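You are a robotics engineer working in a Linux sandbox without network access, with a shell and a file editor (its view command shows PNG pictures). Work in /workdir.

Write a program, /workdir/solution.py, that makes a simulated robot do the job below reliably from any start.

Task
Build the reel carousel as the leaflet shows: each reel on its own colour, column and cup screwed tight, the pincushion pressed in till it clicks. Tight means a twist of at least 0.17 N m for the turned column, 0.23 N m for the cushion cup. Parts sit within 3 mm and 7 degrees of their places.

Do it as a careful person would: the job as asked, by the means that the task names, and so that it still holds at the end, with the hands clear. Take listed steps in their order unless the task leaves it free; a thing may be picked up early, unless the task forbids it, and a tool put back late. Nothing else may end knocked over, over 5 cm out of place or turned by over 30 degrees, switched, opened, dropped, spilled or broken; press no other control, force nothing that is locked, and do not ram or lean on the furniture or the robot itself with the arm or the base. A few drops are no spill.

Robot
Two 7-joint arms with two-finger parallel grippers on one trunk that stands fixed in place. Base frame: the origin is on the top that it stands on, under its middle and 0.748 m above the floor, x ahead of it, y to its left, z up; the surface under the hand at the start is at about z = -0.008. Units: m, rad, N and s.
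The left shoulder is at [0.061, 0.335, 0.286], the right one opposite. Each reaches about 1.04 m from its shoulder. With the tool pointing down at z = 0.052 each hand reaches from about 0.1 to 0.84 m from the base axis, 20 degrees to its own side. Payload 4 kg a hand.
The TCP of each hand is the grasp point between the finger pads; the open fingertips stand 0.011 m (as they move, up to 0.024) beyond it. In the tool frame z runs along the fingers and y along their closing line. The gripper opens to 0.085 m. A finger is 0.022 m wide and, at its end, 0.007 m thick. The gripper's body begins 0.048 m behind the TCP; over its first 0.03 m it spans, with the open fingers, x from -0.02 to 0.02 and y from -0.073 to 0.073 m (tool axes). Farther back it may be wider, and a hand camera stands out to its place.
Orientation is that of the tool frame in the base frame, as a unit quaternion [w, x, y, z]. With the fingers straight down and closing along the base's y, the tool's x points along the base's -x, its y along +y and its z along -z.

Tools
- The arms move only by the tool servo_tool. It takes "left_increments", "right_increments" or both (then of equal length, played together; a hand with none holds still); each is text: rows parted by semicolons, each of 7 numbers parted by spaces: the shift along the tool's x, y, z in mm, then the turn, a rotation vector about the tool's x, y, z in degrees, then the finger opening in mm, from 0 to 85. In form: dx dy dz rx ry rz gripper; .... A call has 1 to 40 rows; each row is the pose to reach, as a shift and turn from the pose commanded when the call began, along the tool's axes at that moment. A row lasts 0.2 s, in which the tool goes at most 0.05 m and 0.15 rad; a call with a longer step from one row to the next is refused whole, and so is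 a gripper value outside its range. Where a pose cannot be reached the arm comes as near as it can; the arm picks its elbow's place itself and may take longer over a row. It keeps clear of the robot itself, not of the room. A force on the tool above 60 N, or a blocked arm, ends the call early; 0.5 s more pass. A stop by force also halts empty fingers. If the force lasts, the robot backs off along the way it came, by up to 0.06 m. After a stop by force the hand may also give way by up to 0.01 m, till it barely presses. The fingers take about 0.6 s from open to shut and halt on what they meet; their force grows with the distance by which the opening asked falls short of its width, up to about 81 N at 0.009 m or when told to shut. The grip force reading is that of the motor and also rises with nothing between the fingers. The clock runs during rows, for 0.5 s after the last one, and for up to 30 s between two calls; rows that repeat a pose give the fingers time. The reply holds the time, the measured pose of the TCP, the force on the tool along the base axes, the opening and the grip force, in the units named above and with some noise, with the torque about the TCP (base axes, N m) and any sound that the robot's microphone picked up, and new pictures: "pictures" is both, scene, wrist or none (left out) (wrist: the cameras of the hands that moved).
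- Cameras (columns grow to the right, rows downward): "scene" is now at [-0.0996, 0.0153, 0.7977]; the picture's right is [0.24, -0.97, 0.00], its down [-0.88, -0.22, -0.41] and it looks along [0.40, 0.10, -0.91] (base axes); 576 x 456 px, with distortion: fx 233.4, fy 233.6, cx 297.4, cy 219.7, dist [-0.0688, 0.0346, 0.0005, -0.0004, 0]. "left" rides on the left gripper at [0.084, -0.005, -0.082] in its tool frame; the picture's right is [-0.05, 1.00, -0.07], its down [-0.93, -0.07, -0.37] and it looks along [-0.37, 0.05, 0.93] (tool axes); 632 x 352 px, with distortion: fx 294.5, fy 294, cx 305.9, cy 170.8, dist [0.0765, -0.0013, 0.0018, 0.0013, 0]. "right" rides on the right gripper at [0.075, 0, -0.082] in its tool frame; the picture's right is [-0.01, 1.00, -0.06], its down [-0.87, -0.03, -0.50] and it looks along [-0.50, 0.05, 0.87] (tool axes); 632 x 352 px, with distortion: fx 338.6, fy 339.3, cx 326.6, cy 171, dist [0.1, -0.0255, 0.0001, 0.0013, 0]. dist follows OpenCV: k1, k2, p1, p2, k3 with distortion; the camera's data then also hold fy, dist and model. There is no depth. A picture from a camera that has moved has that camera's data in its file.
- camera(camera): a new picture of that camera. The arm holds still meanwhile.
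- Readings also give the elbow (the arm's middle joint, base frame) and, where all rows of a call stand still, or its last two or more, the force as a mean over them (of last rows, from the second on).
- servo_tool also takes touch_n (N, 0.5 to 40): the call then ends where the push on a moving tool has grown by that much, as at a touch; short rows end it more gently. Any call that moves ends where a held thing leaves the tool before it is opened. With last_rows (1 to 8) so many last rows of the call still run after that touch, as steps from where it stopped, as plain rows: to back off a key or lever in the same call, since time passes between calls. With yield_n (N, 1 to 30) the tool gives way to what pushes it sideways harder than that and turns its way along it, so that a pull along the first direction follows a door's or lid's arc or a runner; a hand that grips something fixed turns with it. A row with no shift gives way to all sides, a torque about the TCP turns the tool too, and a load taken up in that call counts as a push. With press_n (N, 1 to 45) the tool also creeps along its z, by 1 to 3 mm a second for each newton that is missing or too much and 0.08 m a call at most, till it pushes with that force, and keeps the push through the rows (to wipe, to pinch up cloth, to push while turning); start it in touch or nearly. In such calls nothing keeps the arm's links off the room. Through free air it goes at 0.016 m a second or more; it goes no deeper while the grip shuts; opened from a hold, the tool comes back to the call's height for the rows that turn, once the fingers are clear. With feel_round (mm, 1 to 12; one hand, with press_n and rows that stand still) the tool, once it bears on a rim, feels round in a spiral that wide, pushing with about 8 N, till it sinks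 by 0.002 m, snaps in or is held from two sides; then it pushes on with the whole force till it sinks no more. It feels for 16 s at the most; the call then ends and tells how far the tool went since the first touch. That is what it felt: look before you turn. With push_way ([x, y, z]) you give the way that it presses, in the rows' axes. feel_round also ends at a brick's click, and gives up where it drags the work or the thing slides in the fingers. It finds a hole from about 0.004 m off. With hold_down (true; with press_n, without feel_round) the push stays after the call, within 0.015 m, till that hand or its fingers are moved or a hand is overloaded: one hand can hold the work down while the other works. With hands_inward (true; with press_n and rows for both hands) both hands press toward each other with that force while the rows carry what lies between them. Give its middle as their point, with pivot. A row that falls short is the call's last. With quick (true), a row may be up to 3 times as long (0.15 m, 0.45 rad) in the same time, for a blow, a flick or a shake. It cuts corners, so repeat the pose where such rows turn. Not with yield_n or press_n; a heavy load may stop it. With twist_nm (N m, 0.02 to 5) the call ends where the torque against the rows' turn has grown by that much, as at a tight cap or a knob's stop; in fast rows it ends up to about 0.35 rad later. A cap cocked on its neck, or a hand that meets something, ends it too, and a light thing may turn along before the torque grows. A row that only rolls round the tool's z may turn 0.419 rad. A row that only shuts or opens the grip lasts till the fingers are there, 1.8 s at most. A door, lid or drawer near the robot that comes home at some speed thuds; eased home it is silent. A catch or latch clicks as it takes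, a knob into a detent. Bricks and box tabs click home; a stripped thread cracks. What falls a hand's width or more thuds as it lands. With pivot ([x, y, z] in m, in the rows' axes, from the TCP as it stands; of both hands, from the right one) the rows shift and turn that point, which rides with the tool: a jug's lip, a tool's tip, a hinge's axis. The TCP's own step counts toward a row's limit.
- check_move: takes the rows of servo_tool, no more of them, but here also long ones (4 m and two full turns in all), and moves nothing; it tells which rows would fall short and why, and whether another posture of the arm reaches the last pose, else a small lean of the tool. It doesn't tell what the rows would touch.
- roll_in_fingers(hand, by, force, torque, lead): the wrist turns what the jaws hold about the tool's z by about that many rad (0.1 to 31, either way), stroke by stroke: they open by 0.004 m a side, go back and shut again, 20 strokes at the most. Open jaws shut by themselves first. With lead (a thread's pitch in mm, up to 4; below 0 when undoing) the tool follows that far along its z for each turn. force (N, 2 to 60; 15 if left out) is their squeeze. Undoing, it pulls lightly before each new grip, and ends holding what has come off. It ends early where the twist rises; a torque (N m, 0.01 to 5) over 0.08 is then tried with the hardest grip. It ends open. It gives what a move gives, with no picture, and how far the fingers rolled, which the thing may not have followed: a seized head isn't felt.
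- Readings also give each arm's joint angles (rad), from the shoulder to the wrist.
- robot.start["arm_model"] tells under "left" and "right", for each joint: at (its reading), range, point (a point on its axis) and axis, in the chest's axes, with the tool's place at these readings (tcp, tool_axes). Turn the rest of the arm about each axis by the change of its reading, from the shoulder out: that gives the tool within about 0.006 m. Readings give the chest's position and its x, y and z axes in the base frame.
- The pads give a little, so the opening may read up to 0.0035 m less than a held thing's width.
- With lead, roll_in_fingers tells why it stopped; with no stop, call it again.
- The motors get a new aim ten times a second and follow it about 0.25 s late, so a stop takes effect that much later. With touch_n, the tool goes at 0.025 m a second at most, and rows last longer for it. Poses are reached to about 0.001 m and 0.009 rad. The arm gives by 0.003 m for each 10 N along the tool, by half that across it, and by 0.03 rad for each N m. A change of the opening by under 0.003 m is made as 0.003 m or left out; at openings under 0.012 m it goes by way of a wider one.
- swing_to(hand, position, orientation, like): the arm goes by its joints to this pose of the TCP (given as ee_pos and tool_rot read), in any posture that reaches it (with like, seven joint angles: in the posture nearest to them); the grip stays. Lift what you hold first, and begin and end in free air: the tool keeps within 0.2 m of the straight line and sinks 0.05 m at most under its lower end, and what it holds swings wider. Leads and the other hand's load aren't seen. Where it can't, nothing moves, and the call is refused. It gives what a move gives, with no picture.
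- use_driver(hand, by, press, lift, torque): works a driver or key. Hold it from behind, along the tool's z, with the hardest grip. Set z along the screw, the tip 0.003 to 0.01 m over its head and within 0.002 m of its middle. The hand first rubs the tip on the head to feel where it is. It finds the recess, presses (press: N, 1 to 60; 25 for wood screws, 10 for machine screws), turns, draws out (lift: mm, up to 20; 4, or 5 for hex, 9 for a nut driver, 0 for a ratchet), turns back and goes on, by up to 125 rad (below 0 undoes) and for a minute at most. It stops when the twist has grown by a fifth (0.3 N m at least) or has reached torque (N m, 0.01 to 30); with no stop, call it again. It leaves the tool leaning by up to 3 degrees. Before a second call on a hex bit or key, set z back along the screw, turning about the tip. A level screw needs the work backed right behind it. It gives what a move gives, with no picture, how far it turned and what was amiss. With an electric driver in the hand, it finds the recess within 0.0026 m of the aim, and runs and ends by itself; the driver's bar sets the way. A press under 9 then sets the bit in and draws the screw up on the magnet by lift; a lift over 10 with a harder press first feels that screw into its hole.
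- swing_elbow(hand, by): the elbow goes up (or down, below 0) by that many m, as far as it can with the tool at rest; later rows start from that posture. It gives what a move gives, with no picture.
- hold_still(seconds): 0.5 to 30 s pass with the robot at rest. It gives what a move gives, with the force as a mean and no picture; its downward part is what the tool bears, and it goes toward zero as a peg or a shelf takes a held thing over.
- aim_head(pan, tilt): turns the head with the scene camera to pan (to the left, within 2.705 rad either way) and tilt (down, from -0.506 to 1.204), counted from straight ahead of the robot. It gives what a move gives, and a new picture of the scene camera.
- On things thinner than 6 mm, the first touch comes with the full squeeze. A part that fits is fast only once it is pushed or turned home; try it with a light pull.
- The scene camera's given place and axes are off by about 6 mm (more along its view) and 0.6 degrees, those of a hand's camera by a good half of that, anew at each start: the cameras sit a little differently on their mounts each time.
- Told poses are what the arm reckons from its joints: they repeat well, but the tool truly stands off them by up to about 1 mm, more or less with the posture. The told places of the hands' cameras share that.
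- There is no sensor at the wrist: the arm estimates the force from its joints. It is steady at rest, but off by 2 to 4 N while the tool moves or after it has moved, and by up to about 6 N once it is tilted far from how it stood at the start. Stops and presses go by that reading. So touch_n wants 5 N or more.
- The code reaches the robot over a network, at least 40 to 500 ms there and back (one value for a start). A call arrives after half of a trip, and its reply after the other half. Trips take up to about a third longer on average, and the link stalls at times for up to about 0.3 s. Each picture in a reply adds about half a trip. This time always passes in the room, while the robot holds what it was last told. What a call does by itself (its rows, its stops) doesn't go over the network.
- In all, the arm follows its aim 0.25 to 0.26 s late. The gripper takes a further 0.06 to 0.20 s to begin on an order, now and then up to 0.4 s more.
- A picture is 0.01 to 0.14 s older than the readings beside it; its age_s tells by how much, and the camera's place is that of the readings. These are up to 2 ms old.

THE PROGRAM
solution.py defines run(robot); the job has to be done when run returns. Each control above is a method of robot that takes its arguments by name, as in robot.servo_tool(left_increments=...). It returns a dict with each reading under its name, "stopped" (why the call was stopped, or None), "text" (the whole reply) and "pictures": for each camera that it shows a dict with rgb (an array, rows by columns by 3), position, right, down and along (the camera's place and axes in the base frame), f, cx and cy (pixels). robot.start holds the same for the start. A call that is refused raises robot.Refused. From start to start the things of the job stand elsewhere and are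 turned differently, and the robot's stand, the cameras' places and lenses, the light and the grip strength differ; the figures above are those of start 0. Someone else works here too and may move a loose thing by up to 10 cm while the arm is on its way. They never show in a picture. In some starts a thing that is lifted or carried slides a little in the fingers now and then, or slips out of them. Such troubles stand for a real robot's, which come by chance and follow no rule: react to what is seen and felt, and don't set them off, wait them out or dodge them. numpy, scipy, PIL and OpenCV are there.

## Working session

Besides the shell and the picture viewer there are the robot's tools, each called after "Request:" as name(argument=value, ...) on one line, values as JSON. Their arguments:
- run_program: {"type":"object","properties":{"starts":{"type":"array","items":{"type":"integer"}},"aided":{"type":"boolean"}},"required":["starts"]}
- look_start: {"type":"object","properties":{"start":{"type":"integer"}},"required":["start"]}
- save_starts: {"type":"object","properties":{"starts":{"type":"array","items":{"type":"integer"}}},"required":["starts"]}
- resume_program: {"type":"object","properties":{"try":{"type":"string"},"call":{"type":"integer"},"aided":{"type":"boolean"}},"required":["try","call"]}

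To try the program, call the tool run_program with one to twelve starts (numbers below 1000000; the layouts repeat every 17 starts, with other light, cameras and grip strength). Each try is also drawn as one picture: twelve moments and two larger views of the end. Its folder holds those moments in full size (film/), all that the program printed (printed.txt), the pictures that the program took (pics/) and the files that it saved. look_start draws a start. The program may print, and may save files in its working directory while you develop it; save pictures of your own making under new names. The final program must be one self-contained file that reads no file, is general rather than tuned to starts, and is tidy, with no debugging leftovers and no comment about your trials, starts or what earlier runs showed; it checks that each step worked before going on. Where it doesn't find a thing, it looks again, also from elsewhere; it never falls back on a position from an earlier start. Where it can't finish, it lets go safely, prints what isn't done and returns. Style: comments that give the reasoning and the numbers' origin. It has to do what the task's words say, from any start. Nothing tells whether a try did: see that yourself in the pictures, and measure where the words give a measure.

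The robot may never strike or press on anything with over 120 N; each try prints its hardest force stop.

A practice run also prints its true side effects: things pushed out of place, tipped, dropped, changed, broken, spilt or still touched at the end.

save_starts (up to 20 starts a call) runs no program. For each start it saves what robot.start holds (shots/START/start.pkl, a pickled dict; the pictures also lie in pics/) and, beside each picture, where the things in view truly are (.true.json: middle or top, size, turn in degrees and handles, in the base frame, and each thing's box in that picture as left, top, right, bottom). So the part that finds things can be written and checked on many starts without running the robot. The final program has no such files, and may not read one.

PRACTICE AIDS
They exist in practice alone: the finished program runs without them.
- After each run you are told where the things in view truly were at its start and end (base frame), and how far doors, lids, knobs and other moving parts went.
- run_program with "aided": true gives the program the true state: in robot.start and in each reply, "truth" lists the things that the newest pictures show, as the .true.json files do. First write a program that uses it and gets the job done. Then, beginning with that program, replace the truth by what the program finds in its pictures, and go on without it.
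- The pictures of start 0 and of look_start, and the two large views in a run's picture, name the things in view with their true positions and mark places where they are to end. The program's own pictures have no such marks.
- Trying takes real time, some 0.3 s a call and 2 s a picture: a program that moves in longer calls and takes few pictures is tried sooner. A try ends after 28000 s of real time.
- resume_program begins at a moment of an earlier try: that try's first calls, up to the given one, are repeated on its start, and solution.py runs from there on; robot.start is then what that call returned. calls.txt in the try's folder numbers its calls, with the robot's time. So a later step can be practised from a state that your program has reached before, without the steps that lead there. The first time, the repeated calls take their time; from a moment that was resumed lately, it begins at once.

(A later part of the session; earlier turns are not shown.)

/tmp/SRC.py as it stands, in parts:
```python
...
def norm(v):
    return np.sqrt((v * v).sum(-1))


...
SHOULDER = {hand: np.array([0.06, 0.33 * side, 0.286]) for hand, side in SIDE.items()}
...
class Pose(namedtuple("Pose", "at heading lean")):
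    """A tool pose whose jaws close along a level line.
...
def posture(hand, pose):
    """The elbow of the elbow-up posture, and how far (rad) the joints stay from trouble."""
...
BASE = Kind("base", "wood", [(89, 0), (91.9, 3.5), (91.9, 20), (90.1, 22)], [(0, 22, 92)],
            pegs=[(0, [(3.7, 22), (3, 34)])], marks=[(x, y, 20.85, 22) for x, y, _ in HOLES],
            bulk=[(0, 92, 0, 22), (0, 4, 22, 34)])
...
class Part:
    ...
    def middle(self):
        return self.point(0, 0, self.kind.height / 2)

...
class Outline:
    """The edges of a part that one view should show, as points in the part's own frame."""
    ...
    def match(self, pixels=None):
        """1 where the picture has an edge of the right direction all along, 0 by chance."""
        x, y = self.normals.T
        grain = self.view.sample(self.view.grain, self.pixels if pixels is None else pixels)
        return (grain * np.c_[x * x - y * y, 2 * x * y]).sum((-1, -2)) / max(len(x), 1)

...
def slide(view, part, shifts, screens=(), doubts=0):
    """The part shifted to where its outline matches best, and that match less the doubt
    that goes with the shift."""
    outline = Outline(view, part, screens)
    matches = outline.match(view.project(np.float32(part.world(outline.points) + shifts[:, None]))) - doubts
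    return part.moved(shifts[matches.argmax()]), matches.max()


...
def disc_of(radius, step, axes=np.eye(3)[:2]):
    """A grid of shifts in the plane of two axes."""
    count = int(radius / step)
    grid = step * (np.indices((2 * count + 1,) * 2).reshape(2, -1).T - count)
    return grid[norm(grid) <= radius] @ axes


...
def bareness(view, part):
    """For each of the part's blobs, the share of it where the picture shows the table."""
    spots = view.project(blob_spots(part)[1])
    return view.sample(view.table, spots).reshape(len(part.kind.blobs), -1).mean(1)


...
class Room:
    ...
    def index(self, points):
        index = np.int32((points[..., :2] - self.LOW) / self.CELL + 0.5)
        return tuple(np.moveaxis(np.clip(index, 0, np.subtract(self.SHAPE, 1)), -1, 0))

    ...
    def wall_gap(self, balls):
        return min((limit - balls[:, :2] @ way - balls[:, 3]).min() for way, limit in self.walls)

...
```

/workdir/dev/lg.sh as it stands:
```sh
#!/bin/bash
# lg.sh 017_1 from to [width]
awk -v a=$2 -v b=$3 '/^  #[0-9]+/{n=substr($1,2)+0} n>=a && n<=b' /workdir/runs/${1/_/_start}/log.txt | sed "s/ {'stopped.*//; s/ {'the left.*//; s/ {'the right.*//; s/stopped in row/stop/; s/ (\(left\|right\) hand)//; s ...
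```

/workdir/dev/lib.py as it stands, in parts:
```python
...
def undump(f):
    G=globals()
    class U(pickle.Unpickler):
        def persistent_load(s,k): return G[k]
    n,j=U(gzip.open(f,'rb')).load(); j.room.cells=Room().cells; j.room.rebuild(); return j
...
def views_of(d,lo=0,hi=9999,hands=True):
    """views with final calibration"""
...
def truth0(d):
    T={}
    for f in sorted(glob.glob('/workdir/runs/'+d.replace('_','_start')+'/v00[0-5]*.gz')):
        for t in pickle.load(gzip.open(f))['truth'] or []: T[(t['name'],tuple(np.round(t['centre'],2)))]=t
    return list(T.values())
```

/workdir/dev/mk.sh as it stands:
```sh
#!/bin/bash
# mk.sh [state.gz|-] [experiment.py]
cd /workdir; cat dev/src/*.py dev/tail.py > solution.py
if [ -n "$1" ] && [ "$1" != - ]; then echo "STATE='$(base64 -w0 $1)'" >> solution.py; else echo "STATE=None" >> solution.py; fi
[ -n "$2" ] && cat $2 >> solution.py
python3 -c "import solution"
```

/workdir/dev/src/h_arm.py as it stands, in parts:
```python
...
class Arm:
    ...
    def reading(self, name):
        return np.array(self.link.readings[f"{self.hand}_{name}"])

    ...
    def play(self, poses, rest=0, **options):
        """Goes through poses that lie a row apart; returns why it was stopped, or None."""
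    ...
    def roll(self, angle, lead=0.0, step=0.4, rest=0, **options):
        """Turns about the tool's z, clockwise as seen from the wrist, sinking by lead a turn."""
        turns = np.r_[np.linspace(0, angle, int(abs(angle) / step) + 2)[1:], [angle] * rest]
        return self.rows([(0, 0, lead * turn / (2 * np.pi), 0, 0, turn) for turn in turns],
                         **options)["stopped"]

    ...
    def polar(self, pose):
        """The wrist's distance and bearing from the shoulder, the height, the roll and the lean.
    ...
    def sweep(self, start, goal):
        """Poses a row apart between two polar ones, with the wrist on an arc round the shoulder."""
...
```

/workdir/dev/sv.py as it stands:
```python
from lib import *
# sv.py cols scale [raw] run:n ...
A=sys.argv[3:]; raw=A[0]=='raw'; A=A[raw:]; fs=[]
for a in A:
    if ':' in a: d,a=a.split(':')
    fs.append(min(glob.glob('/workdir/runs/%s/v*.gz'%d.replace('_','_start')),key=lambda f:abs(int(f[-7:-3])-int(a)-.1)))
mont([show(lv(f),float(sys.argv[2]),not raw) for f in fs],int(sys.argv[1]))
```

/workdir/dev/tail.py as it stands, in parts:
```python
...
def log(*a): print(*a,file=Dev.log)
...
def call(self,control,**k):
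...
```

Request:
run_program(starts=[140,141,142,143,144,145,146,147], aided=true)

```text
start 140: the program ran to its end; ended at 1162 s after 430 calls; force stops 0; side effects: rc tier was dropped, not set down; picture: runs/031_start140/film.png
truly, at the start (base frame, m): carousel base middle [0.388, 0.24, 0.009], turned -105.0 degrees; reel dowel middle [0.418, 0.611, 0.03], turned -37.0 degrees; red cotton reel middle [0.441, 0.125, 0.013], turned -1.0 degrees; reel dowel middle [0.399, 0.576, 0.03], turned -115.0 degrees; blue cotton reel middle [0.418, 0.051, 0.013], turned 156.0 degrees; reel dowel middle [0.38, 0.541, 0.03], turned -1.0 degrees; green cotton reel middle [0.299, -0.013, 0.013], turned -56.0 degrees; reel dowel middle [0.361, 0.506, 0.03], turned -125.0 degrees; white cotton reel middle [0.248, 0.063, 0.013], turned -139.0 degrees; reel dowel middle [0.342, 0.471, 0.03], turned -17.0 degrees; purple cotton reel middle [0.25, 0.179, 0.013], turned -146.0 degrees; reel dowel middle [0.323, 0.437, 0.03], turned -100.0 degrees; black cotton reel middle [0.111, -0.08, 0.013], turned 168.0 degrees; thimble shelf middle [0.208, 0.467, 0.003], turned -42.0 degrees; steel thimble middle [0.391, 0.011, 0.004], turned 82.0 degrees; steel thimble middle [0.235, 0.114, 0.004], turned -153.0 degrees
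truly, at the end (base frame, m): carousel base middle [0.388, 0.239, 0.009], turned -100.0 degrees; red cotton reel middle [0.377, 0.176, 0.035], turned -16.0 degrees; blue cotton reel middle [0.438, 0.198, 0.035], turned 171.0 degrees; green cotton reel middle [0.45, 0.262, 0.035], turned 109.0 degrees; white cotton reel middle [0.4, 0.304, 0.035], turned 41.0 degrees; purple cotton reel middle [0.338, 0.282, 0.035], turned 33.0 degrees; black cotton reel middle [0.327, 0.216, 0.035], turned 178.0 degrees; thimble shelf middle [0.282, 0.427, 0.024], turned -67.0 degrees; steel thimble middle [0.391, 0.011, 0.004], turned 82.0 degrees; steel thimble middle [0.235, 0.114, 0.004], turned -153.0 degrees; turned column middle [0.388, 0.239, 0.075], turned -59.0 degrees; cushion cup middle [0.307, -0.187, 0.005], turned -172.0 degrees; red pincushion middle [0.379, -0.083, 0.01], turned 68.0 degrees; white miller figure middle [0.133, -0.766, 0.026], turned -99.0 degrees

start 141: the program ran to its end; ended at 1288 s after 534 calls; force stops 0; side effects: none; picture: runs/031_start141/film.png
truly, at the start (base frame, m): carousel base middle [0.337, -0.203, 0.016], turned -90.0 degrees; reel dowel middle [0.269, 0.177, 0.038], turned 25.0 degrees; blue cotton reel middle [0.358, -0.368, 0.02], turned 100.0 degrees; reel dowel middle [0.249, 0.095, 0.038], turned -55.0 degrees; green cotton reel middle [0.186, -0.129, 0.02], turned 45.0 degrees; reel dowel middle [0.239, 0.053, 0.038], turned -20.0 degrees; white cotton reel middle [0.231, -0.392, 0.02], turned -89.0 degrees; purple cotton reel middle [0.062, -0.52, 0.02], turned 112.0 degrees; black cotton reel middle [0.159, -0.194, 0.02], turned -75.0 degrees; thimble shelf middle [0.367, 0.003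, 0.009], turned 18.0 degrees; steel thimble middle [0.075, -0.243, 0.01], turned -147.0 degrees; steel thimble middle [0.358, -0.566, 0.01], turned -65.0 degrees; turned column middle [0.45, 0.214, 0.016], turned 91.0 degrees; cushion cup middle [0.317, -0.458, 0.012], turned 31.0 degrees; red pincushion middle [0.276, -0.531, 0.017], turned -42.0 degrees; leaflet middle [0.587, -0.247, 0.121], turned -99.0 degrees
truly, at the end (base frame, m): carousel base middle [0.336, -0.203, 0.016], turned -97.0 degrees; reel dowel middle [0.269, 0.177, 0.038], turned 24.0 degrees; red cotton reel middle [0.096, -0.423, 0.02], turned -21.0 degrees; blue cotton reel middle [0.358, -0.368, 0.02], turned 100.0 degrees; reel dowel middle [0.272, -0.231, 0.038], turned -101.0 degrees; green cotton reel middle [0.186, -0.129, 0.02], turned 45.0 degrees; reel dowel middle [0.28, -0.161, 0.038], turned -32.0 degrees; white cotton reel middle [0.231, -0.392, 0.02], turned -89.0 degrees; purple cotton reel middle [0.062, -0.52, 0.02], turned 112.0 degrees; reel dowel middle [0.401, -0.176, 0.038], turned 84.0 degrees; black cotton reel middle [0.159, -0.194, 0.02], turned -75.0 degrees; thimble shelf middle [0.367, 0.003, 0.009], turned 18.0 degrees; steel thimble middle [0.075, -0.243, 0.01], turned -147.0 degrees; steel thimble middle [0.358, -0.566, 0.01], turned -65.0 degrees; turned column middle [0.336, -0.203, 0.087], turned 167.0 degrees; cushion cup middle [0.317, -0.458, 0.012], turned 31.0 degrees

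start 142: the program ran to its end; ended at 1453 s after 706 calls; force stops 0; side effects: rc column was turned back after it was tightened; picture: runs/031_start142/film.png
truly, at the start (base frame, m): carousel base middle [0.394, -0.057, 0.011], turned 70.0 degrees; red cotton reel middle [0.316, -0.405, 0.015], turned -42.0 degrees; blue cotton reel middle [0.165, -0.148, 0.015], turned 53.0 degrees; green cotton reel middle [0.234, -0.236, 0.015], turned -24.0 degrees; white cotton reel middle [0.38, -0.404, 0.015], turned -168.0 degrees; purple cotton reel middle [0.375, -0.356, 0.015], turned 25.0 degrees; black cotton reel middle [0.438, -0.309, 0.015], turned -93.0 degrees; thimble shelf middle [0.332, 0.154, 0.005], turned 53.0 degrees; steel thimble middle [0.5, -0.283, 0.006], turned 56.0 degrees; steel thimble middle [0.17, -0.327, 0.006], turned 10.0 degrees; turned column middle [0.31, 0.296, 0.011], turned 80.0 degrees; cushion cup middle [0.341, -0.229, 0.007], turned -122.0 degrees; red pincushion middle [0.46, -0.43, 0.012], turned 105.0 degrees; leaflet middle [0.604, 0.002, 0.136], turned -84.0 degrees; sail cross middle [0.46, -0.583, 0.036], turned -83.0 degrees; sail holder middle [0.46, -0.583, 0.016], turned -83.0 degrees
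truly, at the end (base frame, m): carousel base middle [0.395, -0.051, 0.011], turned 67.0 degrees; reel dowel middle [0.433, -0.102, 0.031], turned -112.0 degrees; red cotton reel middle [0.421, 0.008, 0.036], turned 19.0 degrees; reel dowel middle [0.37, -0.109, 0.031], turned -21.0 degrees; blue cotton reel middle [0.357, 0.0, 0.036], turned -6.0 degrees; reel dowel middle [0.332, -0.059, 0.031], turned -167.0 degrees; green cotton reel middle [0.332, -0.058, 0.036], turned -51.0 degrees; white cotton reel middle [0.37, -0.108, 0.036], turned -92.0 degrees; purple cotton reel middle [0.434, -0.102, 0.036], turned 176.0 degrees; black cotton reel middle [0.459, -0.043, 0.036], turned -122.0 degrees; thimble shelf middle [0.395, -0.051, 0.118], turned 99.0 degrees; steel thimble middle [0.472, 0.18, 0.004], turned -125.0 degrees; steel thimble middle [0.383, -0.079, 0.127], turned -85.0 degrees; turned column middle [0.395, -0.051, 0.076], turned -94.0 degrees; cushion cup middle [0.395, -0.051, 0.14], turned 177.0 degrees; red pincushion middle [0.395, -0.051, 0.163], turned 42.0 degrees

start 143: the program ran to its end; ended at 1164 s after 616 calls; force stops 0; side effects: none; picture: runs/031_start143/film.png
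truly, at the start (base frame, m): carousel base middle [0.364, 0.408, 0.012], turned -62.0 degrees; reel dowel middle [0.099, 0.705, 0.034], turned -130.0 degrees; red cotton reel middle [0.164, 0.246, 0.016], turned 120.0 degrees; reel dowel middle [0.125, 0.671, 0.034], turned -142.0 degrees; blue cotton reel middle [0.241, 0.3, 0.016], turned 53.0 degrees; reel dowel middle [0.15, 0.638, 0.034], turned 24.0 degrees; green cotton reel middle [0.13, 0.435, 0.016], turned 166.0 degrees; reel dowel middle [0.175, 0.604, 0.034], turned 98.0 degrees; white cotton reel middle [0.551, -0.036, 0.016], turned 1.0 degrees; reel dowel middle [0.201, 0.57, 0.034], turned 37.0 degrees; purple cotton reel middle [0.406, 0.118, 0.016], turned 119.0 degrees; reel dowel middle [0.226, 0.536, 0.034], turned -82.0 degrees; black cotton reel middle [0.265, 0.137, 0.016], turned 94.0 degrees; thimble shelf middle [0.383, 0.581, 0.006], turned -94.0 degrees; steel thimble middle [0.333, 0.055, 0.007], turned 16.0 degrees; steel thimble middle [0.186, 0.103, 0.007], turned -56.0 degrees
truly, at the end (base frame, m): carousel base middle [0.364, 0.409, 0.012], turned -64.0 degrees; red cotton reel middle [0.394, 0.346, 0.039], turned -25.0 degrees; blue cotton reel middle [0.433, 0.402, 0.039], turned 103.0 degrees; reel dowel middle [0.294, 0.414, 0.034], turned -1.0 degrees; green cotton reel middle [0.403, 0.466, 0.039], turned 141.0 degrees; reel dowel middle [0.334, 0.472, 0.034], turned 136.0 degrees; white cotton reel middle [0.335, 0.472, 0.039], turned 67.0 degrees; reel dowel middle [0.403, 0.466, 0.034], turned 42.0 degrees; purple cotton reel middle [0.295, 0.414, 0.039], turned 79.0 degrees; black cotton reel middle [0.324, 0.351, 0.039], turned -111.0 degrees; thimble shelf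 middle [0.364, 0.409, 0.129], turned -64.0 degrees; steel thimble middle [0.384, 0.369, 0.139], turned 130.0 degrees; steel thimble middle [0.344, 0.448, 0.139], turned 97.0 degrees; turned column middle [0.364, 0.409, 0.083], turned -29.0 degrees; cushion cup middle [0.364, 0.409, 0.153], turned -136.0 degrees; red pincushion middle [0.364, 0.409, 0.178], turned 6.0 degrees

start 144: the program ran to its end; ended at 1005 s after 489 calls; force stops 0; side effects: none; picture: runs/031_start144/film.png
truly, at the start (base frame, m): carousel base middle [0.228, 0.152, 0.007], turned -67.0 degrees; reel dowel middle [0.314, 0.533, 0.027], turned 95.0 degrees; red cotton reel middle [0.438, -0.003, 0.011], turned 93.0 degrees; reel dowel middle [0.292, 0.502, 0.027], turned -33.0 degrees; blue cotton reel middle [0.491, -0.159, 0.011], turned -166.0 degrees; reel dowel middle [0.269, 0.47, 0.027], turned -160.0 degrees; green cotton reel middle [0.458, -0.053, 0.011], turned 135.0 degrees; white cotton reel middle [0.458, 0.055, 0.011], turned 161.0 degrees; purple cotton reel middle [0.398, 0.1, 0.011], turned 5.0 degrees; black cotton reel middle [0.463, -0.23, 0.011], turned 172.0 degrees; thimble shelf middle [0.493, 0.542, 0.001], turned 79.0 degrees; steel thimble middle [0.273, -0.08, 0.002], turned -161.0 degrees; steel thimble middle [0.316, -0.137, 0.002], turned 147.0 degrees; turned column middle [0.431, 0.304, 0.007], turned 57.0 degrees; cushion cup middle [0.237, -0.228, 0.003], turned -172.0 degrees; red pincushion middle [0.407, -0.151, 0.008], turned 155.0 degrees
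truly, at the end (base frame, m): carousel base middle [0.228, 0.153, 0.007], turned -64.0 degrees; reel dowel middle [0.291, 0.148, 0.027], turned 80.0 degrees; red cotton reel middle [0.255, 0.096, 0.032], turned 93.0 degrees; reel dowel middle [0.255, 0.096, 0.027], turned -49.0 degrees; blue cotton reel middle [0.291, 0.148, 0.032], turned 59.0 degrees; reel dowel middle [0.191, 0.101, 0.027], turned 95.0 degrees; white cotton reel middle [0.201, 0.211, 0.032], turned -154.0 degrees; purple cotton reel middle [0.163, 0.159, 0.032], turned 110.0 degrees; black cotton reel middle [0.192, 0.101, 0.032], turned -127.0 degrees; thimble shelf middle [0.228, 0.153, 0.114], turned -65.0 degrees; steel thimble middle [0.245, 0.116, 0.123], turned -176.0 degrees; steel thimble middle [0.211, 0.191, 0.123], turned -93.0 degrees; cushion cup middle [0.228, 0.153, 0.136], turned 129.0 degrees; red pincushion middle [0.228, 0.153, 0.159], turned 65.0 degrees

start 145: the program ran to its end; ended at 1490 s after 696 calls; force stops 0; side effects: none; picture: runs/031_start145/film.png
truly, at the start (base frame, m): carousel base middle [0.314, 0.18, 0.015], turned -81.0 degrees; reel dowel middle [0.326, 0.502, 0.035], turned -62.0 degrees; red cotton reel middle [0.448, 0.082, 0.019], turned 31.0 degrees; reel dowel middle [0.322, 0.464, 0.035], turned -1.0 degrees; blue cotton reel middle [0.268, -0.212, 0.019], turned 91.0 degrees; reel dowel middle [0.318, 0.425, 0.035], turned 94.0 degrees; green cotton reel middle [0.451, 0.209, 0.019], turned 64.0 degrees; reel dowel middle [0.314, 0.387, 0.035], turned -150.0 degrees; white cotton reel middle [0.453, -0.215, 0.019], turned -61.0 degrees; reel dowel middle [0.31, 0.349, 0.035], turned 70.0 degrees; purple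 cotton reel middle [0.137, -0.05, 0.019], turned 153.0 degrees; reel dowel middle [0.306, 0.31, 0.035], turned -98.0 degrees; black cotton reel middle [0.153, -0.102, 0.019], turned 104.0 degrees; thimble shelf middle [0.474, 0.371, 0.009], turned -125.0 degrees; steel thimble middle [0.415, -0.026, 0.01], turned -120.0 degrees; steel thimble middle [0.31, -0.028, 0.01], turned 178.0 degrees
truly, at the end (base frame, m): carousel base middle [0.316, 0.179, 0.015], turned -79.0 degrees; red cotton reel middle [0.329, 0.116, 0.04], turned -14.0 degrees; reel dowel middle [0.328, 0.117, 0.035], turned 148.0 degrees; reel dowel middle [0.268, 0.137, 0.035], turned 48.0 degrees; reel dowel middle [0.256, 0.2, 0.035], turned 107.0 degrees; white cotton reel middle [0.305, 0.241, 0.04], turned 86.0 degrees; reel dowel middle [0.305, 0.241, 0.035], turned -59.0 degrees; purple cotton reel middle [0.256, 0.201, 0.04], turned 168.0 degrees; black cotton reel middle [0.268, 0.138, 0.04], turned 44.0 degrees; thimble shelf middle [0.317, 0.178, 0.122], turned -78.0 degrees; steel thimble middle [0.415, -0.026, 0.01], turned -120.0 degrees; steel thimble middle [0.31, -0.028, 0.01], turned 178.0 degrees; turned column middle [0.316, 0.179, 0.08], turned -124.0 degrees; cushion cup middle [0.316, 0.179, 0.143], turned -71.0 degrees; red pincushion middle [0.316, 0.179, 0.171], turned 64.0 degrees

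start 146: the program ran to its end; ended at 1324 s after 525 calls; force stops 0; side effects: none; picture: runs/031_start146/film.png
truly, at the start (base frame, m): carousel base middle [0.386, 0.103, 0.018], turned 82.0 degrees; red cotton reel middle [0.155, -0.044, 0.022], turned -100.0 degrees; blue cotton reel middle [0.398, -0.06, 0.022], turned 31.0 degrees; green cotton reel middle [0.306, -0.054, 0.022], turned -102.0 degrees; white cotton reel middle [0.369, -0.117, 0.022], turned 125.0 degrees; reel dowel middle [0.171, 0.356, 0.04], turned 21.0 degrees; purple cotton reel middle [0.593, -0.251, 0.022], turned 130.0 degrees; reel dowel middle [0.163, 0.314, 0.04], turned -5.0 degrees; black cotton reel middle [0.313, 0.288, 0.022], turned -159.0 degrees; thimble shelf middle [0.357, 0.429, 0.011], turned 108.0 degrees; steel thimble middle [0.187, 0.175, 0.012], turned -110.0 degrees; steel thimble middle [0.504, -0.102, 0.012], turned -100.0 degrees; turned column middle [0.306, 0.633, 0.017], turned -52.0 degrees; cushion cup middle [0.238, 0.113, 0.013], turned -107.0 degrees; red pincushion middle [0.459, -0.024, 0.018], turned 59.0 degrees; leaflet middle [0.603, 0.128, 0.125], turned -91.0 degrees
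truly, at the end (base frame, m): carousel base middle [0.386, 0.104, 0.018], turned 85.0 degrees; reel dowel middle [0.444, 0.064, 0.04], turned -141.0 degrees; red cotton reel middle [0.573, 0.674, 0.017], turned -107.0 degrees; blue cotton reel middle [0.329, 0.144, 0.045], turned -86.0 degrees; green cotton reel middle [0.322, 0.073, 0.045], turned -87.0 degrees; white cotton reel middle [0.381, 0.033, 0.045], turned 82.0 degrees; reel dowel middle [0.388, 0.165, 0.027], turned -17.0 degrees; purple cotton reel middle [0.593, -0.251, 0.022], turned 130.0 degrees; black cotton reel middle [0.451, 0.133, 0.045], turned -174.0 degrees; thimble shelf middle [0.357, 0.429, 0.011], turned 108.0 degrees; steel thimble middle [0.187, 0.175, 0.012], turned -110.0 degrees; steel thimble middle [0.504, -0.102, 0.012], turned -100.0 degrees; turned column middle [0.386, 0.104, 0.089], turned 54.0 degrees; cushion cup middle [0.238, 0.113, 0.013], turned -107.0 degrees; red pincushion middle [0.459, -0.024, 0.018], turned 59.0 degrees

start 147: the program ran to its end; ended at 1555 s after 704 calls; force stops 0; side effects: none; picture: runs/031_start147/film.png
truly, at the start (base frame, m): carousel base middle [0.338, 0.082, 0.009], turned -96.0 degrees; red cotton reel middle [0.579, -0.199, 0.012], turned -179.0 degrees; reel dowel middle [0.197, 0.413, 0.028], turned 32.0 degrees; blue cotton reel middle [0.347, -0.14, 0.012], turned -130.0 degrees; reel dowel middle [0.199, 0.375, 0.028], turned -14.0 degrees; green cotton reel middle [0.389, -0.079, 0.012], turned 108.0 degrees; reel dowel middle [0.2, 0.337, 0.028], turned 1.0 degrees; white cotton reel middle [0.623, -0.139, 0.012], turned 109.0 degrees; reel dowel middle [0.202, 0.299, 0.028], turned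 31.0 degrees; purple cotton reel middle [0.301, -0.248, 0.012], turned 74.0 degrees; reel dowel middle [0.204, 0.261, 0.028], turned -123.0 degrees; black cotton reel middle [0.17, -0.001, 0.012], turned -2.0 degrees; thimble shelf middle [0.35, 0.312, 0.003], turned 116.0 degrees; steel thimble middle [0.347, -0.293, 0.004], turned -62.0 degrees; steel thimble middle [0.47, -0.056, 0.004], turned 121.0 degrees; turned column middle [0.0, 0.181, 0.008], turned -135.0 degrees
truly, at the end (base frame, m): carousel base middle [0.338, 0.082, 0.009], turned -87.0 degrees; reel dowel middle [0.394, 0.054, 0.028], turned -35.0 degrees; red cotton reel middle [0.342, 0.02, 0.033], turned -146.0 degrees; reel dowel middle [0.342, 0.019, 0.028], turned 66.0 degrees; blue cotton reel middle [0.394, 0.054, 0.033], turned -82.0 degrees; green cotton reel middle [0.39, 0.116, 0.033], turned 156.0 degrees; white cotton reel middle [0.334, 0.145, 0.033], turned -82.0 degrees; purple cotton reel middle [0.281, 0.11, 0.033], turned 144.0 degrees; reel dowel middle [0.39, 0.117, 0.028], turned 1.0 degrees; black cotton reel middle [0.286, 0.047, 0.033], turned -89.0 degrees; thimble shelf middle [0.338, 0.082, 0.114], turned 94.0 degrees; steel thimble middle [0.336, 0.122, 0.123], turned -2.0 degrees; steel thimble middle [0.341, 0.043, 0.123], turned 121.0 degrees; turned column middle [0.338, 0.082, 0.072], turned 165.0 degrees; cushion cup middle [0.338, 0.082, 0.135], turned -160.0 degrees; red pincushion middle [0.338, 0.082, 0.158], turned -12.0 degrees
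```

```bash
cd /workdir/dev; ls ../runs | tail -3
```

```text
031_start145
031_start146
031_start147
```

```bash
cd /workdir/dev && cat > ch.py <<'E'
import sys,glob,re
for d in sorted(glob.glob(f'/workdir/runs/{sys.argv[1].replace("_","_start")}*')):
    out=''; n=0; skip=False
    for l in open(d+'/log.txt').read().split('\n'):
        m=re.match(r'  #(\d+)',l)
        if m: n=m[1]
        if l.startswith('!! CHAOS'): out+='\n  DROP'+l[8:]; skip=True
        elif l.startswith('!! TROUBLE'):
            if not skip: out+=f' | #{n} '+l.split(': ',1)[1].replace('the ','')[:60]
            skip=False
        elif l.startswith('  rummage'): out+=f' | rum#{n} '+re.sub(r'\s+',' ',l[l.index('] [')+2:l.rindex('cpu')]).replace("'",'')
        elif l.startswith('== put_down'): out+=f' | down#{n}'
        elif 'Error' in l or l.startswith(('== END','Giving','Not fit')): out+='\n  '+l
    print(d.split('/')[-1],out)
E
python3 ch.py 031
```

```text
031_start140  | down#49
  DROP #128 dowel | rum#131 [dowel[434. 373. -4.]axis[ 0.9 -0.4 0. ] err[0.2 0.3 0.2] tilt90 reel] 
  DROP #172 dowel | rum#178 [dowel[350. 309. 18.]axis[-0.4 -0.9 0. ] err[ 0.1 0.7 -0.1] tilt90 reel]  | #180 dowel is not where it was | rum#185 [dowel[350. 309. 18.]axis[0.4 0.9 0. ] err[ 0.3 0.7 -0.1] tilt90 reel] 
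  DROP #193 dowel | rum#196 [dowel[327. 580. -4.]axis[-0.7 0.7 0. ] err[ 0.8 -0.3 0.2] tilt90 reel] 
  DROP #222 dowel | rum#228 [dowel[326. 217. 28.] err[-0. -0.2 -2. ] tilt1 reel] 
  DROP #237 dowel | rum#243 [dowel[344. 624. 24.] err[ 0.7 0.5 -0.4] tilt0 reel] 
  DROP #379 shelf | rum#384 [shelf[283. 427. 24.] err[ 1.2 -0.3 -0.3] tilt23 thimble]  | #386 shelf is not where it was | rum#391 [shelf[283. 427. 24.] err[ 1. 0.3 -0.3] tilt23 thimble]  | #393 shelf is not where it was | rum#398 [shelf[283. 427. 24.] err[ 1.1 -0.3 -0.3] tilt23 thimble]  | #400 shelf is not where it was | rum#405 [shelf[283. 427. 24.] err[ 1. -0. -0.4] tilt23 thimble]  | #407 shelf is not where it was | rum#412 [shelf[283. 427. 24.] err[ 1. -0.3 -0.3] tilt23 thimble]  | #414 shelf is not where it was | rum#419 [shelf[283. 427. 24.] err[ 1.1 0.1 -0.4] tilt23 thimble]  | #421 shelf is not where it was | rum#426 [shelf[283. 427. 24.] err[ 1.1 -0.2 -0.4] tilt23 thimble]  | #428 shelf is not where it was
  Giving up: the shelf is not where it was.
  Not fitted: 1 x shelf, 1 x cup, 1 x pincushion, 2 x thimble
  == END #430 t1161 cpu251
031_start141  | #86 column is not where it was | down#100 | rum#109 [column[475. 226. 18.]axis[-1. -0. 0.] err[0.3 0.5 1.6] tilt91 turned]  | down#118
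  DROP #135 column | rum#143 [reel[522. 109. 21.] err[336.3 237.6 0.7] tilt0 green, column[522. 115. 64.] err[0.4 0.3 1.1] tilt0 turned]  | #315 fingers don't hold dowel | rum#324 []  | #348 left hand was stopped on its way: stopped in row 5 (left han | rum#361 []  | #404 there is no room to handle dowel | rum#411 []  | #419 fingers met something on their way to dowel | rum#426 []  | #467 no dowel is to be seen | rum#471 [dowel[ 236. -253. -27.] err[-35.8 -22.2 -64.7] tilt0 reel]  | #477 dowel is not where it was | rum#499 []  | #529 no dowel is to be seen | rum#533 [dowel[ 243. -144. -6.] err[-37.4 17. -44.2] tilt0 reel]  | #533 there is no room to handle dowel
  Giving up: there is no room to handle the dowel.
  Not fitted: 1 x dowel, 6 x reel, 1 x shelf, 1 x cup, 1 x pincushion, 2 x thimble
  == END #534 t1288 cpu331
031_start142  | down#50
  DROP #205 dowel | rum#208 [dowel[287. 24. -1.]axis[-0.6 0.8 0. ] err[-0.2 -0.4 -0.3] tilt90 reel]  | #259 reel is not where it was
  DROP #395 cup | rum#398 [cup[ 367. -225. 7.]axis[ 0. -0. -1.]]  | down#405 | rum#418 [cup[ 251. -204. 7.] err[ 0.7 -0.3 0.4] tilt0 cushion] 
  DROP #500 pincushion | rum#503 [pincushion[ 481. -347. 12.] err[-0.2 -0.2 -0.1] tilt0 red] 
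  DROP #533 thimble | rum#536 [thimble[ 451. -192. 5.]axis[ 0.9 0.5 -0.1] err[-0.4 -0.4 1.4] tilt90 steel]  | down#546 | rum#559 [thimble[ 426. -227. 5.]axis[ 0.5 0.9 -0.1] err[-1. -0.6 1.4] tilt90 steel]  | down#566
  DROP #586 thimble | rum#589 [thimble[ 474. -291. 5.]axis[-0.7 0.7 -0.1] err[-1.5 -3.4 1.4] tilt90 steel]  | #594 thimble has moved
  DROP #602 thimble | rum#606 [thimble[ 519. -349. 5.]axis[-0.6 0.8 -0.1] err[-3.2 -2.2 1.4] tilt90 steel]  | down#613
  DROP #628 thimble | rum#631 [thimble[ 489. -268. 5.]axis[-0.3 1. -0.1] err[-0.8 -1.3 1.4] tilt90 steel]  | down#638 | rum#646 [thimble[ 454. -251. 6.] err[ 4.2 -1.1 2.4] tilt90 steel]  | #664 thimble did not go in | #681 fingertips don't meet thimble
  == END #706 t1453 cpu123
031_start143  | down#43 | #44 left hand was stopped on its way: stopped in row 26 (left ha | rum#49 [column[406. 898. 13.]axis[-0.1 1. 0. ] err[ 0.7 -0.4 1.4] tilt91 turned]  | down#57 | rum#65 [column[399. 770. 13.]axis[1. 0. 0.] err[-0.6 -1. 1.4] tilt91 turned]  | down#73
  DROP #75 column | rum#78 [column[425. 797. 13.]axis[ 1. -0.2 0. ]]  | down#84
  DROP #89 column
  DROP #100 column | rum#103 [column[451. 542. 13.]axis[ 0.6 -0.8 0. ] err[ 1.2 0.1 -1.6] tilt97 turned]  | down#110 | #119 column has moved
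  DROP #517 pincushion | rum#524 [pincushion[434. 170. 13.]]  | #549 thimble is not where it was
  DROP #560 thimble | rum#563 [thimble[360. 54. 6.]axis[-1. -0.2 -0.1] err[ 0.9 -2.9 2. ] tilt90 steel]  | #565 thimble has moved | #568 thimble has moved | down#577
  == END #616 t1164 cpu92
031_start144  | down#44
  DROP #143 dowel | rum#147 [dowel[234. 284. -5.]axis[ 0.5 -0.8 0. ] err[ 0.1 -0.8 0.5] tilt90 reel]  | #162 fingers don't hold dowel | rum#168 [dowel[263. 206. 29.] err[-0.5 -0.3 2.4] tilt0 reel] 
  == END #489 t1005 cpu58
031_start145  | #44 column is not where it was | down#54
  DROP #197 dowel | rum#202 [dowel[318. 292. 33.]axis[-0.2 1. 0.2] err[ 0.5 -0.5 6.8] tilt90 reel]  | #208 fingers don't hold dowel | rum#214 [dowel[311. 291. 27.]axis[-0.1 1. 0. ] err[0.4 1. 1. ] tilt90 reel] 
  DROP #284 dowel | rum#290 [dowel[335. 515. 27.]axis[0.7 0.7 0. ] err[-0.7 -0.8 1. ] tilt90 reel]  | #304 fingers don't hold dowel | rum#310 [dowel[343. 132. 25.]axis[ 0.9 0.4 -0. ] err[0.4 0.4 1.1] tilt90 reel]  | #315 fingers don't hold dowel | rum#321 [dowel[341. 136. 25.]axis[0.9 0.3 0. ] err[-0.6 -0.2 1.1] tilt90 reel] 
  DROP #441 shelf | rum#444 [shelf[473. 369. 11.] err[-0.3 0.3 1.6] tilt0 thimble] 
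  DROP #572 pincushion | rum#575 [pincushion[471. 40. 17.]] 
  DROP #584 pincushion | rum#591 []  | #617 pincushion has moved | down#625 | rum#634 [pincushion[ 576. -275. 17.]]  | #657 pincushion has not clicked | #667 pincushion has not clicked | #676 pincushion has not clicked | #685 pincushion has not clicked | #694 pincushion has not clicked
  Giving up: the pincushion has not clicked.
  Not fitted: 1 x pincushion, 2 x thimble
  == END #696 t1490 cpu240
031_start146  | down#39
  DROP #131 dowel | rum#134 [dowel[290. 245. 4.]axis[ 0.9 -0.5 0. ] err[-0.1 -0.5 -0.2] tilt90 reel] 
  DROP #161 dowel | rum#164 [dowel[256. 283. 4.]axis[-0.8 0.6 0. ] err[-0.1 -0.9 -0.2] tilt90 reel] 
  DROP #172 dowel | rum#177 [dowel[437. 433. -6.]axis[ 0.9 0.2 -0.2] err[ 3.5 1.6 -15. ] tilt80 reel]  | #181 dowel has moved | #186 fingers met something on their way to dowel | rum#189 [dowel[461. 438. 33.] err[27.8 7.3 24.5] tilt80 reel]  | #194 fingers don't hold dowel | rum#198 [dowel[440. 433. 4.]axis[-1. -0.2 0. ] err[ 7.2 2.4 -5.2] tilt80 reel]  | #214 dowel did not go in | #228 fingertips don't meet dowel | #271 left hand was stopped on its way: stopped in row 15 (left ha | rum#274 [dowel[435. 272. 4.]axis[-0.6 0.8 0. ] err[ 0.4 -0.4 -0.2] tilt90 reel] 
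  DROP #321 reel | rum#327 [reel[332. 148. 49.] err[3.4 3.2 3.5] tilt0 blue]  | down#333 | #372 reel has moved | #425 reel is not on its seat | rum#429 [reel[426. 176. 40.]axis[-1. 0.2 0. ] err[ 0.8 -0.7 0.1] tilt90 red]  | #453 reel is not on its seat | rum#457 [reel[428. 181. 27.]axis[-1. 0.3 0. ] err[ -0.3 -0.2 -12.6] tilt90 red]  | #461 fingers met something on their way to reel | rum#466 [reel[428. 181. 40.]axis[ 1. -0.3 0. ] err[-0.2 -0.3 0.1] tilt90 red]  | #485 fingertips don't meet reel | #493 reel is not on its seat | rum#499 []  | #520 there is no room to handle reel | rum#522 [reel[573. 675. 17.]axis[ 1. -0.3 0. ] err[-0.5 0.7 -0.4] tilt90 red]  | #522 there is no room to handle reel | rum#524 [reel[573. 675. 17.]axis[ 1. -0.3 0. ] err[-0.2 0.7 -0.4] tilt90 red]  | #524 there is no room to handle reel
  Giving up: there is no room to handle the reel.
  Not fitted: 2 x reel, 1 x shelf, 1 x cup, 1 x pincushion, 2 x thimble
  == END #525 t1324 cpu167
031_start147  | #89 column is not where it was | down#117 | rum#125 [column[149. 122. 10.]axis[1. 0. 0.] err[ 0.2 -0.3 1.8] tilt91 turned]  | down#131
  DROP #145 column | rum#148 [column[215. 118. 51.] err[-0.1 -0.1 0.5] tilt0 turned] 
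  DROP #393 reel | rum#397 [reel[ 300. -256. 13.] err[-0.4 -0.7 0.6] tilt0 purple]  | down#479
  DROP #482 cup | rum#486 [cup[ 196. -225. 5.]axis[ 0. -0. -1.]]  | down#495 | rum#506 [cup[ 197. -177. 5.]] 
  DROP #590 pincushion | rum#593 [pincushion[ 530. -136. 10.]] 
  DROP #602 pincushion | rum#607 [pincushion[ 531. -139. 10.]] 
  DROP #618 pincushion | rum#622 [pincushion[ 530. -137. 10.]] 
  DROP #663 thimble | rum#670 [thimble[380. 10. 25.] err[-0.7 -0. -0.1] tilt0 steel] 
  == END #704 t1555 cpu102
```

```bash
cd /workdir/dev && ./lg.sh 031_141 0 352 200 | grep -E "notice|TROUBLE|grasp dowel" | sed 's/ err\[[^]]*\] tilt[0-9]*//g' | cut -c1-190; ./lg.sh 031_141 308 316 150;  ./lg.sh 031_141 344 350 150; python3 sv.py 3 0.62 031_141:312 320 322 343 346 467
```

```text
  notice + ['shelf[366.   2.  10.] thimble', 'reel[ 159. -194.   21.] black', 'reel[ 187. -130.   21.] green'] - [] cpu0.5
  notice + ['reel[ 358. -368.   21.] blue', 'column[449. 212.  18.]axis[-0.  1.  0.] turned', 'thimble[ 237. -390.   11.] err[-121.4  176.     1.2]
  notice + ['dowel holder[244.  73.  11.]'] - [] cpu0.5
  notice + ['cup[ 318. -456.   12.] cushion'] - [] cpu0.3
  notice + ['thimble[  76. -243.   11.] steel'] - [] cpu0.2
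  notice + ['pincushion[ 276. -530.   17.] red'] - [] cpu0.2
  notice + ['reel[  97. -422.   21.] red', 'reel[  63. -518.   21.] purple'] - [] cpu0.1
!! TROUBLE #86 in confirm: the column is not where it was
  notice + ['column[444. 311.  18.]axis[-0.8  0.6  0. ] turned'] - [] cpu0.7
  notice + ['column[475. 226.  18.]axis[-1. -0.  0.] turned'] - [] cpu0.8
!! TROUBLE #135 in deliver: the left hand was stopped on its way: the held thing left the tool
  notice + ['reel[522. 109.  21.] green'] - [] cpu0.3
  grasp dowel[219. -30.  38.] left h6.02 l-0.00 cpu0.4
  grasp dowel[229.  11.  38.] left h6.02 l-0.00 cpu0.4
  grasp dowel[239.  53.  38.] left h5.24 l-0.00 cpu0.4
  grasp dowel[249.  94.  38.] left h4.97 l-0.00 cpu0.3
  grasp dowel[259. 135.  38.] left h4.45 l0.20 cpu0.4
  grasp dowel[268. 176.  38.] right h4.97 l-0.00 cpu0.3
!! TROUBLE #315 in pick: the fingers don't hold the dowel
  notice + [] - ['reel[522. 109.  21.]'] cpu0.2
!! TROUBLE #348 in pick: the left hand was stopped on its way: stop 5: the arm was blocked (upper arm on something outside); the commanded pose is now the measured one
  #308 t627 l n6  [427.2 232.4 460.6] h-0.26 l-0.00 F [1.9, -0.2, -1.4] w20.0/20 g0 e0.01 q0.2,0.3,-0.0 
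  #309 t634 r n34  [268.3 175.9 123.6] h-1.30 l-0.01 F [0.8, 0.0, 1.1] w20.8/20 g0 e0.11 q0.8,-0.6,0.5 
  #310 picture right
  confirm [ 0.4 -0.2  0. ] m0.83  err[-0.3 -1.2  0.5] tilt0 reel
  #311 t636 r n1  [267.7 176.  108.5] h-1.31 l0.01 F [1.2, 1.1, 1.5] w20.8/20 g0 e0.10 q0.8,-0.6,0.5 
  #312 t638 r n8 {'touch_n': 8} [269.6 175.1  71.4] h-1.31 l0.00 F [0.9, -0.6, 1.8] w20.8/20 g0 e0.09 q0.9,-0.5,0.4 
  #313 t639 r n1  [269.  175.7  71.7] h-1.31 l-0.00 F [2.0, -0.7, 1.1] w20.8/20 g0 e0.09 q0.9,-0.5,0.4 
  #314 t640 r n1  [268.9 175.7  71.4] h-1.31 l-0.00 F [2.1, -0.8, 1.3] w8.3/0 g52 e0.09 q0.9,-0.5,0.4 
  #315 t642 r n5  [268.4 175.3 117.1] h-1.31 l-0.00 F [2.8, 0.6, 0.4] w0.0/0 g41 e0.08 q0.8,-0.5,0.4 stop 5: the held thing left the tool; 
!! TROUBLE #315 in pick: the fingers don't hold the dowel
  #316 t643 r n1  [268.2 175.5 117.1] h-1.31 l-0.00 F [2.8, 0.9, 0.4] w20.8/20 g0 e0.08 q0.8,-0.5,0.4 
  #344 t743 l n8  [381.7 285.6 230.3] h0.55 l-0.70 F [-1.0, -2.1, -0.9] w85.1/85 g0 e0.00 q-0.0,0.9,1.0 
  #345 t744 l n1  [383.1 284.8 229.7] h0.55 l-0.70 F [-0.6, -1.4, 0.5] w85.1/85 g0 e0.00 q0.0,0.9,1.0 
  #346 picture left
  #347 t746 l n8  [415.1 215.4 309.2] h0.28 l-0.48 F [0.5, -0.7, -2.4] w85.1/85 g0 e0.08 q-0.2,1.2,0.7 the left upper arm leant on something, up to 56
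  #348 t748 l n5  [396.8 257.3 255.1] h0.46 l-0.62 F [1.3, 0.6, -0.8] w85.1/85 g0 e0.04 q-0.1,1.1,0.9 the left upper arm leant on something, up to 50 
!! TROUBLE #348 in pick: the left hand was stopped on its way: stop 5: the arm was blocked (upper arm on something outside); the commanded pose is now
Trying again: the left hand was stopped on its way: stop 5: the arm was blocked (upper arm on something outside); the commanded pose is now the measur
== pick #348 t748 dowel
  #349 t751 l n8  [409.5 -33.3 210.1] h0.42 l-0.20 F [0.6, 0.0, -1.3] w85.1/85 g0 e0.09 q0.6,0.7,-0.2 hardest press of base, trunk or arm so far: 51 N
  #350 swing_elbow {'hand': 'left', 'by': 0.015052560500740442} [1.152, 0.52, 0.358, 1.527, 0.023, 1.065, -1.278]
```

View /workdir/dev/a.png

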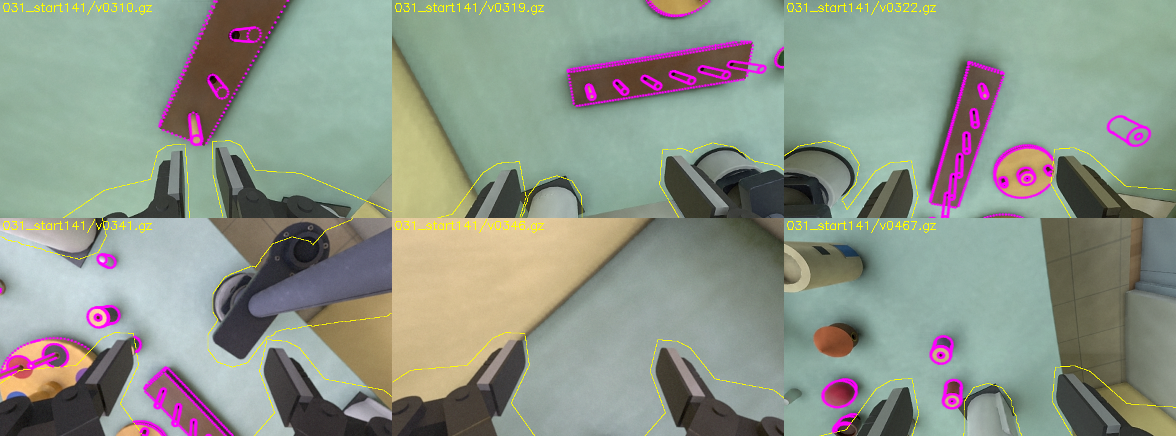

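```bash
cd /workdir/dev && cat > t_m.py <<'E'
from lib import *
import collections
R=collections.defaultdict(list)
for d in ['031_%d'%k for k in range(140,148)]+['025_138','025_14']:
    T=truth0(d)
    for v in views_of(d,28,130):
        for p in v.parts:
            if p.seated or p.kind is BASE: continue
            S=[o for o in v.parts+[v.load] if o and o is not p]
            if norm(p.middle-v.at)>0.5 or Outline(v,p,S).share<0.7: continue
            m=slide(v,p,disc_of(.004,.001),S)[1]; R[p.kind.name].append(m)
            if m<0.35 or (d=='031_141' and norm(p.middle-[.237,-.39,.011])<.01): print(d,v.n,p.kind.name,p.middle.round(2),'d%.2f m%.2f bare%.1f'%(norm(p.middle-v.at),m,bareness(v,p).mean()))
for k,m in R.items(): print(k,len(m),np.percentile(m,[0,2,5,20,50]))
j=undump('/workdir/runs/031_start141/e0348.gz'); print(j.room.walls)
for at,h,l in [([383.1,284.8,229.7],.55,-.7),([415.1,215.4,309.2],.28,-.48),([396.8,257.3,255.1],.46,-.62)]:
    e=posture('left',Pose(np.array(at)/1000,h,l))[0]; print(e,j.room.wall_gap(np.r_[e,0][None]))
e=j.mover.arms['left'].reading('elbow'); print(e,j.room.wall_gap(np.r_[e,0][None]), j.room.wall_gap(np.r_[SHOULDER['left'],0][None]))
for v in views_of('031_141',340,470):
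    for p in v.parts:
        if norm(p.middle-[.237,-.39,.011])<.01 and Outline(v,p).share>.7 and norm(p.middle-v.at)<.5: print(v.n,'%.2f'%slide(v,p,disc_of(.004,.001))[1],end='; ')
E
OMP_NUM_THREADS=1 python3 t_m.py; grep -h "leant" ../runs/0[23]*/log.txt | wc -l;  grep -l "leant" ../runs/0[23]*/log.txt
```

```text
031_141 42 thimble [ 0.24 -0.39  0.01] d0.38 m0.11 bare0.0
031_141 74 thimble [ 0.24 -0.39  0.01] d0.34 m0.10 bare0.0
031_141 86 column [0.45 0.21 0.02] d0.17 m0.00 bare1.0
031_145 44 column [0.35 0.59 0.02] d0.15 m0.05 bare0.6
031_147 89 column [0.   0.18 0.01] d0.17 m0.07 bare0.9
reel 154 [0.59 0.65 0.73 0.78 0.83]
thimble 57 [0.1  0.14 0.48 0.57 0.64]
shelf 35 [0.81 0.81 0.81 0.84 0.86]
column 40 [0.   0.04 0.07 0.61 0.7 ]
dowel 107 [0.35 0.4  0.46 0.67 0.78]
cup 21 [0.75 0.77 0.79 0.81 0.86]
dowel holder 4 [0.61 0.62 0.63 0.67 0.7 ]
pincushion 14 [0.74 0.74 0.75 0.78 0.83]
[(array([0.2 , 0.98], dtype=float32), np.float32(0.45475036)), (array([-0.2 , -0.98], dtype=float32), np.float32(1.3003472)), (array([ 0.98, -0.2 ], dtype=float32), np.float32(0.7135109))]
[0.07 0.32 0.71] 0.12545098377321823
[0.04 0.34 0.71] 0.11009985933250777
[0.05 0.34 0.71] 0.11433269873448337
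[0.08 0.37 0.7 ] 0.07968183836340903 0.11938736349344253
370 0.40; 377 0.68; 396 0.15; 446 0.13; 460 0.23; 3
../runs/022_start20/log.txt
../runs/031_start141/log.txt
```

```bash
cd /workdir/dev && grep -B3 -A1 "leant" ../runs/022_start20/log.txt | cut -c1-260; grep -h -B1 -A1 swing_elbow ../runs/031_start141/log.txt | sed 's/F .* e0/e0/' | cut -c1-130 | head -24; ls ../runs/031_start141/[se]03*; cat > x10.py <<'E'
def experiment(j):
    a=j.mover.arms['left']
    def rep(t): print(t,a.reading('elbow').round(3).tolist(),posture('left',a.pose)[0].round(3).tolist(),a.reading('joint angles'),'gap%.3f'%j.room.wall_gap(np.r_[a.reading('elbow'),0][None]),j.link.readings['clock'])
    rep('0')
    P=a.sweep(a.polar(a.pose),a.polar(Pose(np.array([.415,.215,.309]),.28,-.48)))
    a.play(P[:1]); rep('1')
    for by in (0.01,0.1,0.1):
        r=j.link.call('swing_elbow',hand='left',by=by); rep('swing%g'%by); print([l for l in r['text'].split('\n') if not l.startswith(('clock','left_','right_','chest','head'))])
    for p in P[1:]: a.play([p]); rep('p')
    for k in range(5): a.roll(-0.4); rep('roll')
E
./mk.sh runs/031_start141/e0348.gz dev/x10.py
```

```text
  #72 t168 l n8  [426.1 300.1 129.2] h-0.12 l0.33 F [0.0, -1.9, -2.0] Mz -0.06 w29.2/0 g70 e0.05 q0.6,-0.3,0.2 
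  #73 t171 l n8  [535.  225.6 129.4] h-1.06 l-0.15 F [-2.5, 0.5, 0.8] Mz 0.11 w29.2/0 g70 e0.10 q0.6,-0.6,0.3 
  #74 swing_elbow {'hand': 'left', 'by': 0.017911363652214574} [-0.065, 0.578, -0.3, 1.737, 0.068, 0.75, 0.826]
  #75 t175 l n8  [418.8  78.7 132.3] h-2.02 l-0.63 F [-2.3, -1.0, 1.2] Mz -0.1 w29.2/0 g70 e0.18 q0.8,-0.9,0.0 the left upper arm leant on something, up to 45 N | hardest press of base, trunk or arm so far: 43 N
  #76 swing_elbow {'hand': 'left', 'by': 0.05714815218853586} [0.026, 0.654, -0.229, 1.833, -0.623, 0.922, 2.236]
  #7 t17 l n8  [447.4  -0.9 298.9] h0.40 l-0.00 e0.08 q0.5,0.7,-0.3 
  #8 swing_elbow {'hand': 'left', 'by': 0.012862819272906667} [0.972, 0.508, 0.468, 1.25, -0.225, 1.433, -0.937]
  #9 t21 l n7  [ 368.7 -190.7  177.1] h0.91 l-0.00 e0.06 q0.8,0.5,-0.4 
  #10 swing_elbow {'hand': 'left', 'by': 0.011823961568161678} [1.176, 0.815, 0.318, 1.061, -0.239, 1.299, -1.799]
  #11 picture left
--
  #18 t33 l n8  [ 521.7 -200.7  198.3] h-1.88 l-0.56 e0.08 q1.0,-0.6,-0.1 
  #19 swing_elbow {'hand': 'left', 'by': 0.019714931499286825} [0.518, 0.929, -0.281, 0.925, -0.335, 1.124, 1.335]
  #20 t36 l n3  [ 490.6 -178.4  189.2] h-2.08 l-0.70 e0.07 q1.0,-0.4,-0.4 
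  #21 swing_elbow {'hand': 'left', 'by': 0.011026924132438776} [0.468, 0.93, -0.229, 1.03, -0.553, 1.183, 1.695]
  #22 picture left
--
  #54 t105 l n8  [150.2 -32.5 169.2] h2.73 l-1.20 e0.05 q1.1,-0.3,-0.4 
  #55 swing_elbow {'hand': 'left', 'by': 0.01} [0.892, 1.052, -0.073, 1.271, -0.483, 1.904, 2.709]
  #56 t109 l n8  [ 70.3 -91.2 298.6] h2.39 l-0.25 e0.02 q0.4,-0.1,-0.1 
--
  #80 t169 l n8  [403.1 231.2 288. ] h0.81 l0.18 e0.07 q0.3,0.9,-0.3 
  #81 swing_elbow {'hand': 'left', 'by': 0.01} [0.625, 0.227, 0.588, 1.709, -0.258, 1.368, -0.778]
  #82 t173 l n8  [449.6 208.  126.9] h1.60 l0.30 e0.08 q0.5,0.6,-0.8 
  #83 swing_elbow {'hand': 'left', 'by': 0.01} [0.387, 0.473, 0.422, 1.998, -0.691, 0.822, -1.103]
  #84 t176 l n2  [448.5 208.3  94.7] h1.60 l0.30 e0.05 q0.5,0.4,-0.8 
  #85 swing_elbow {'hand': 'left', 'by': 0.01} [0.351, 0.538, 0.379, 2.033, -0.768, 0.744, -1.016]
  #86 picture left
--
../runs/031_start141/e0315.gz
../runs/031_start141/e0348.gz
../runs/031_start141/s0304.gz
../runs/031_start141/s0305.gz
../runs/031_start141/s0317.gz
../runs/031_start141/s0348.gz
```

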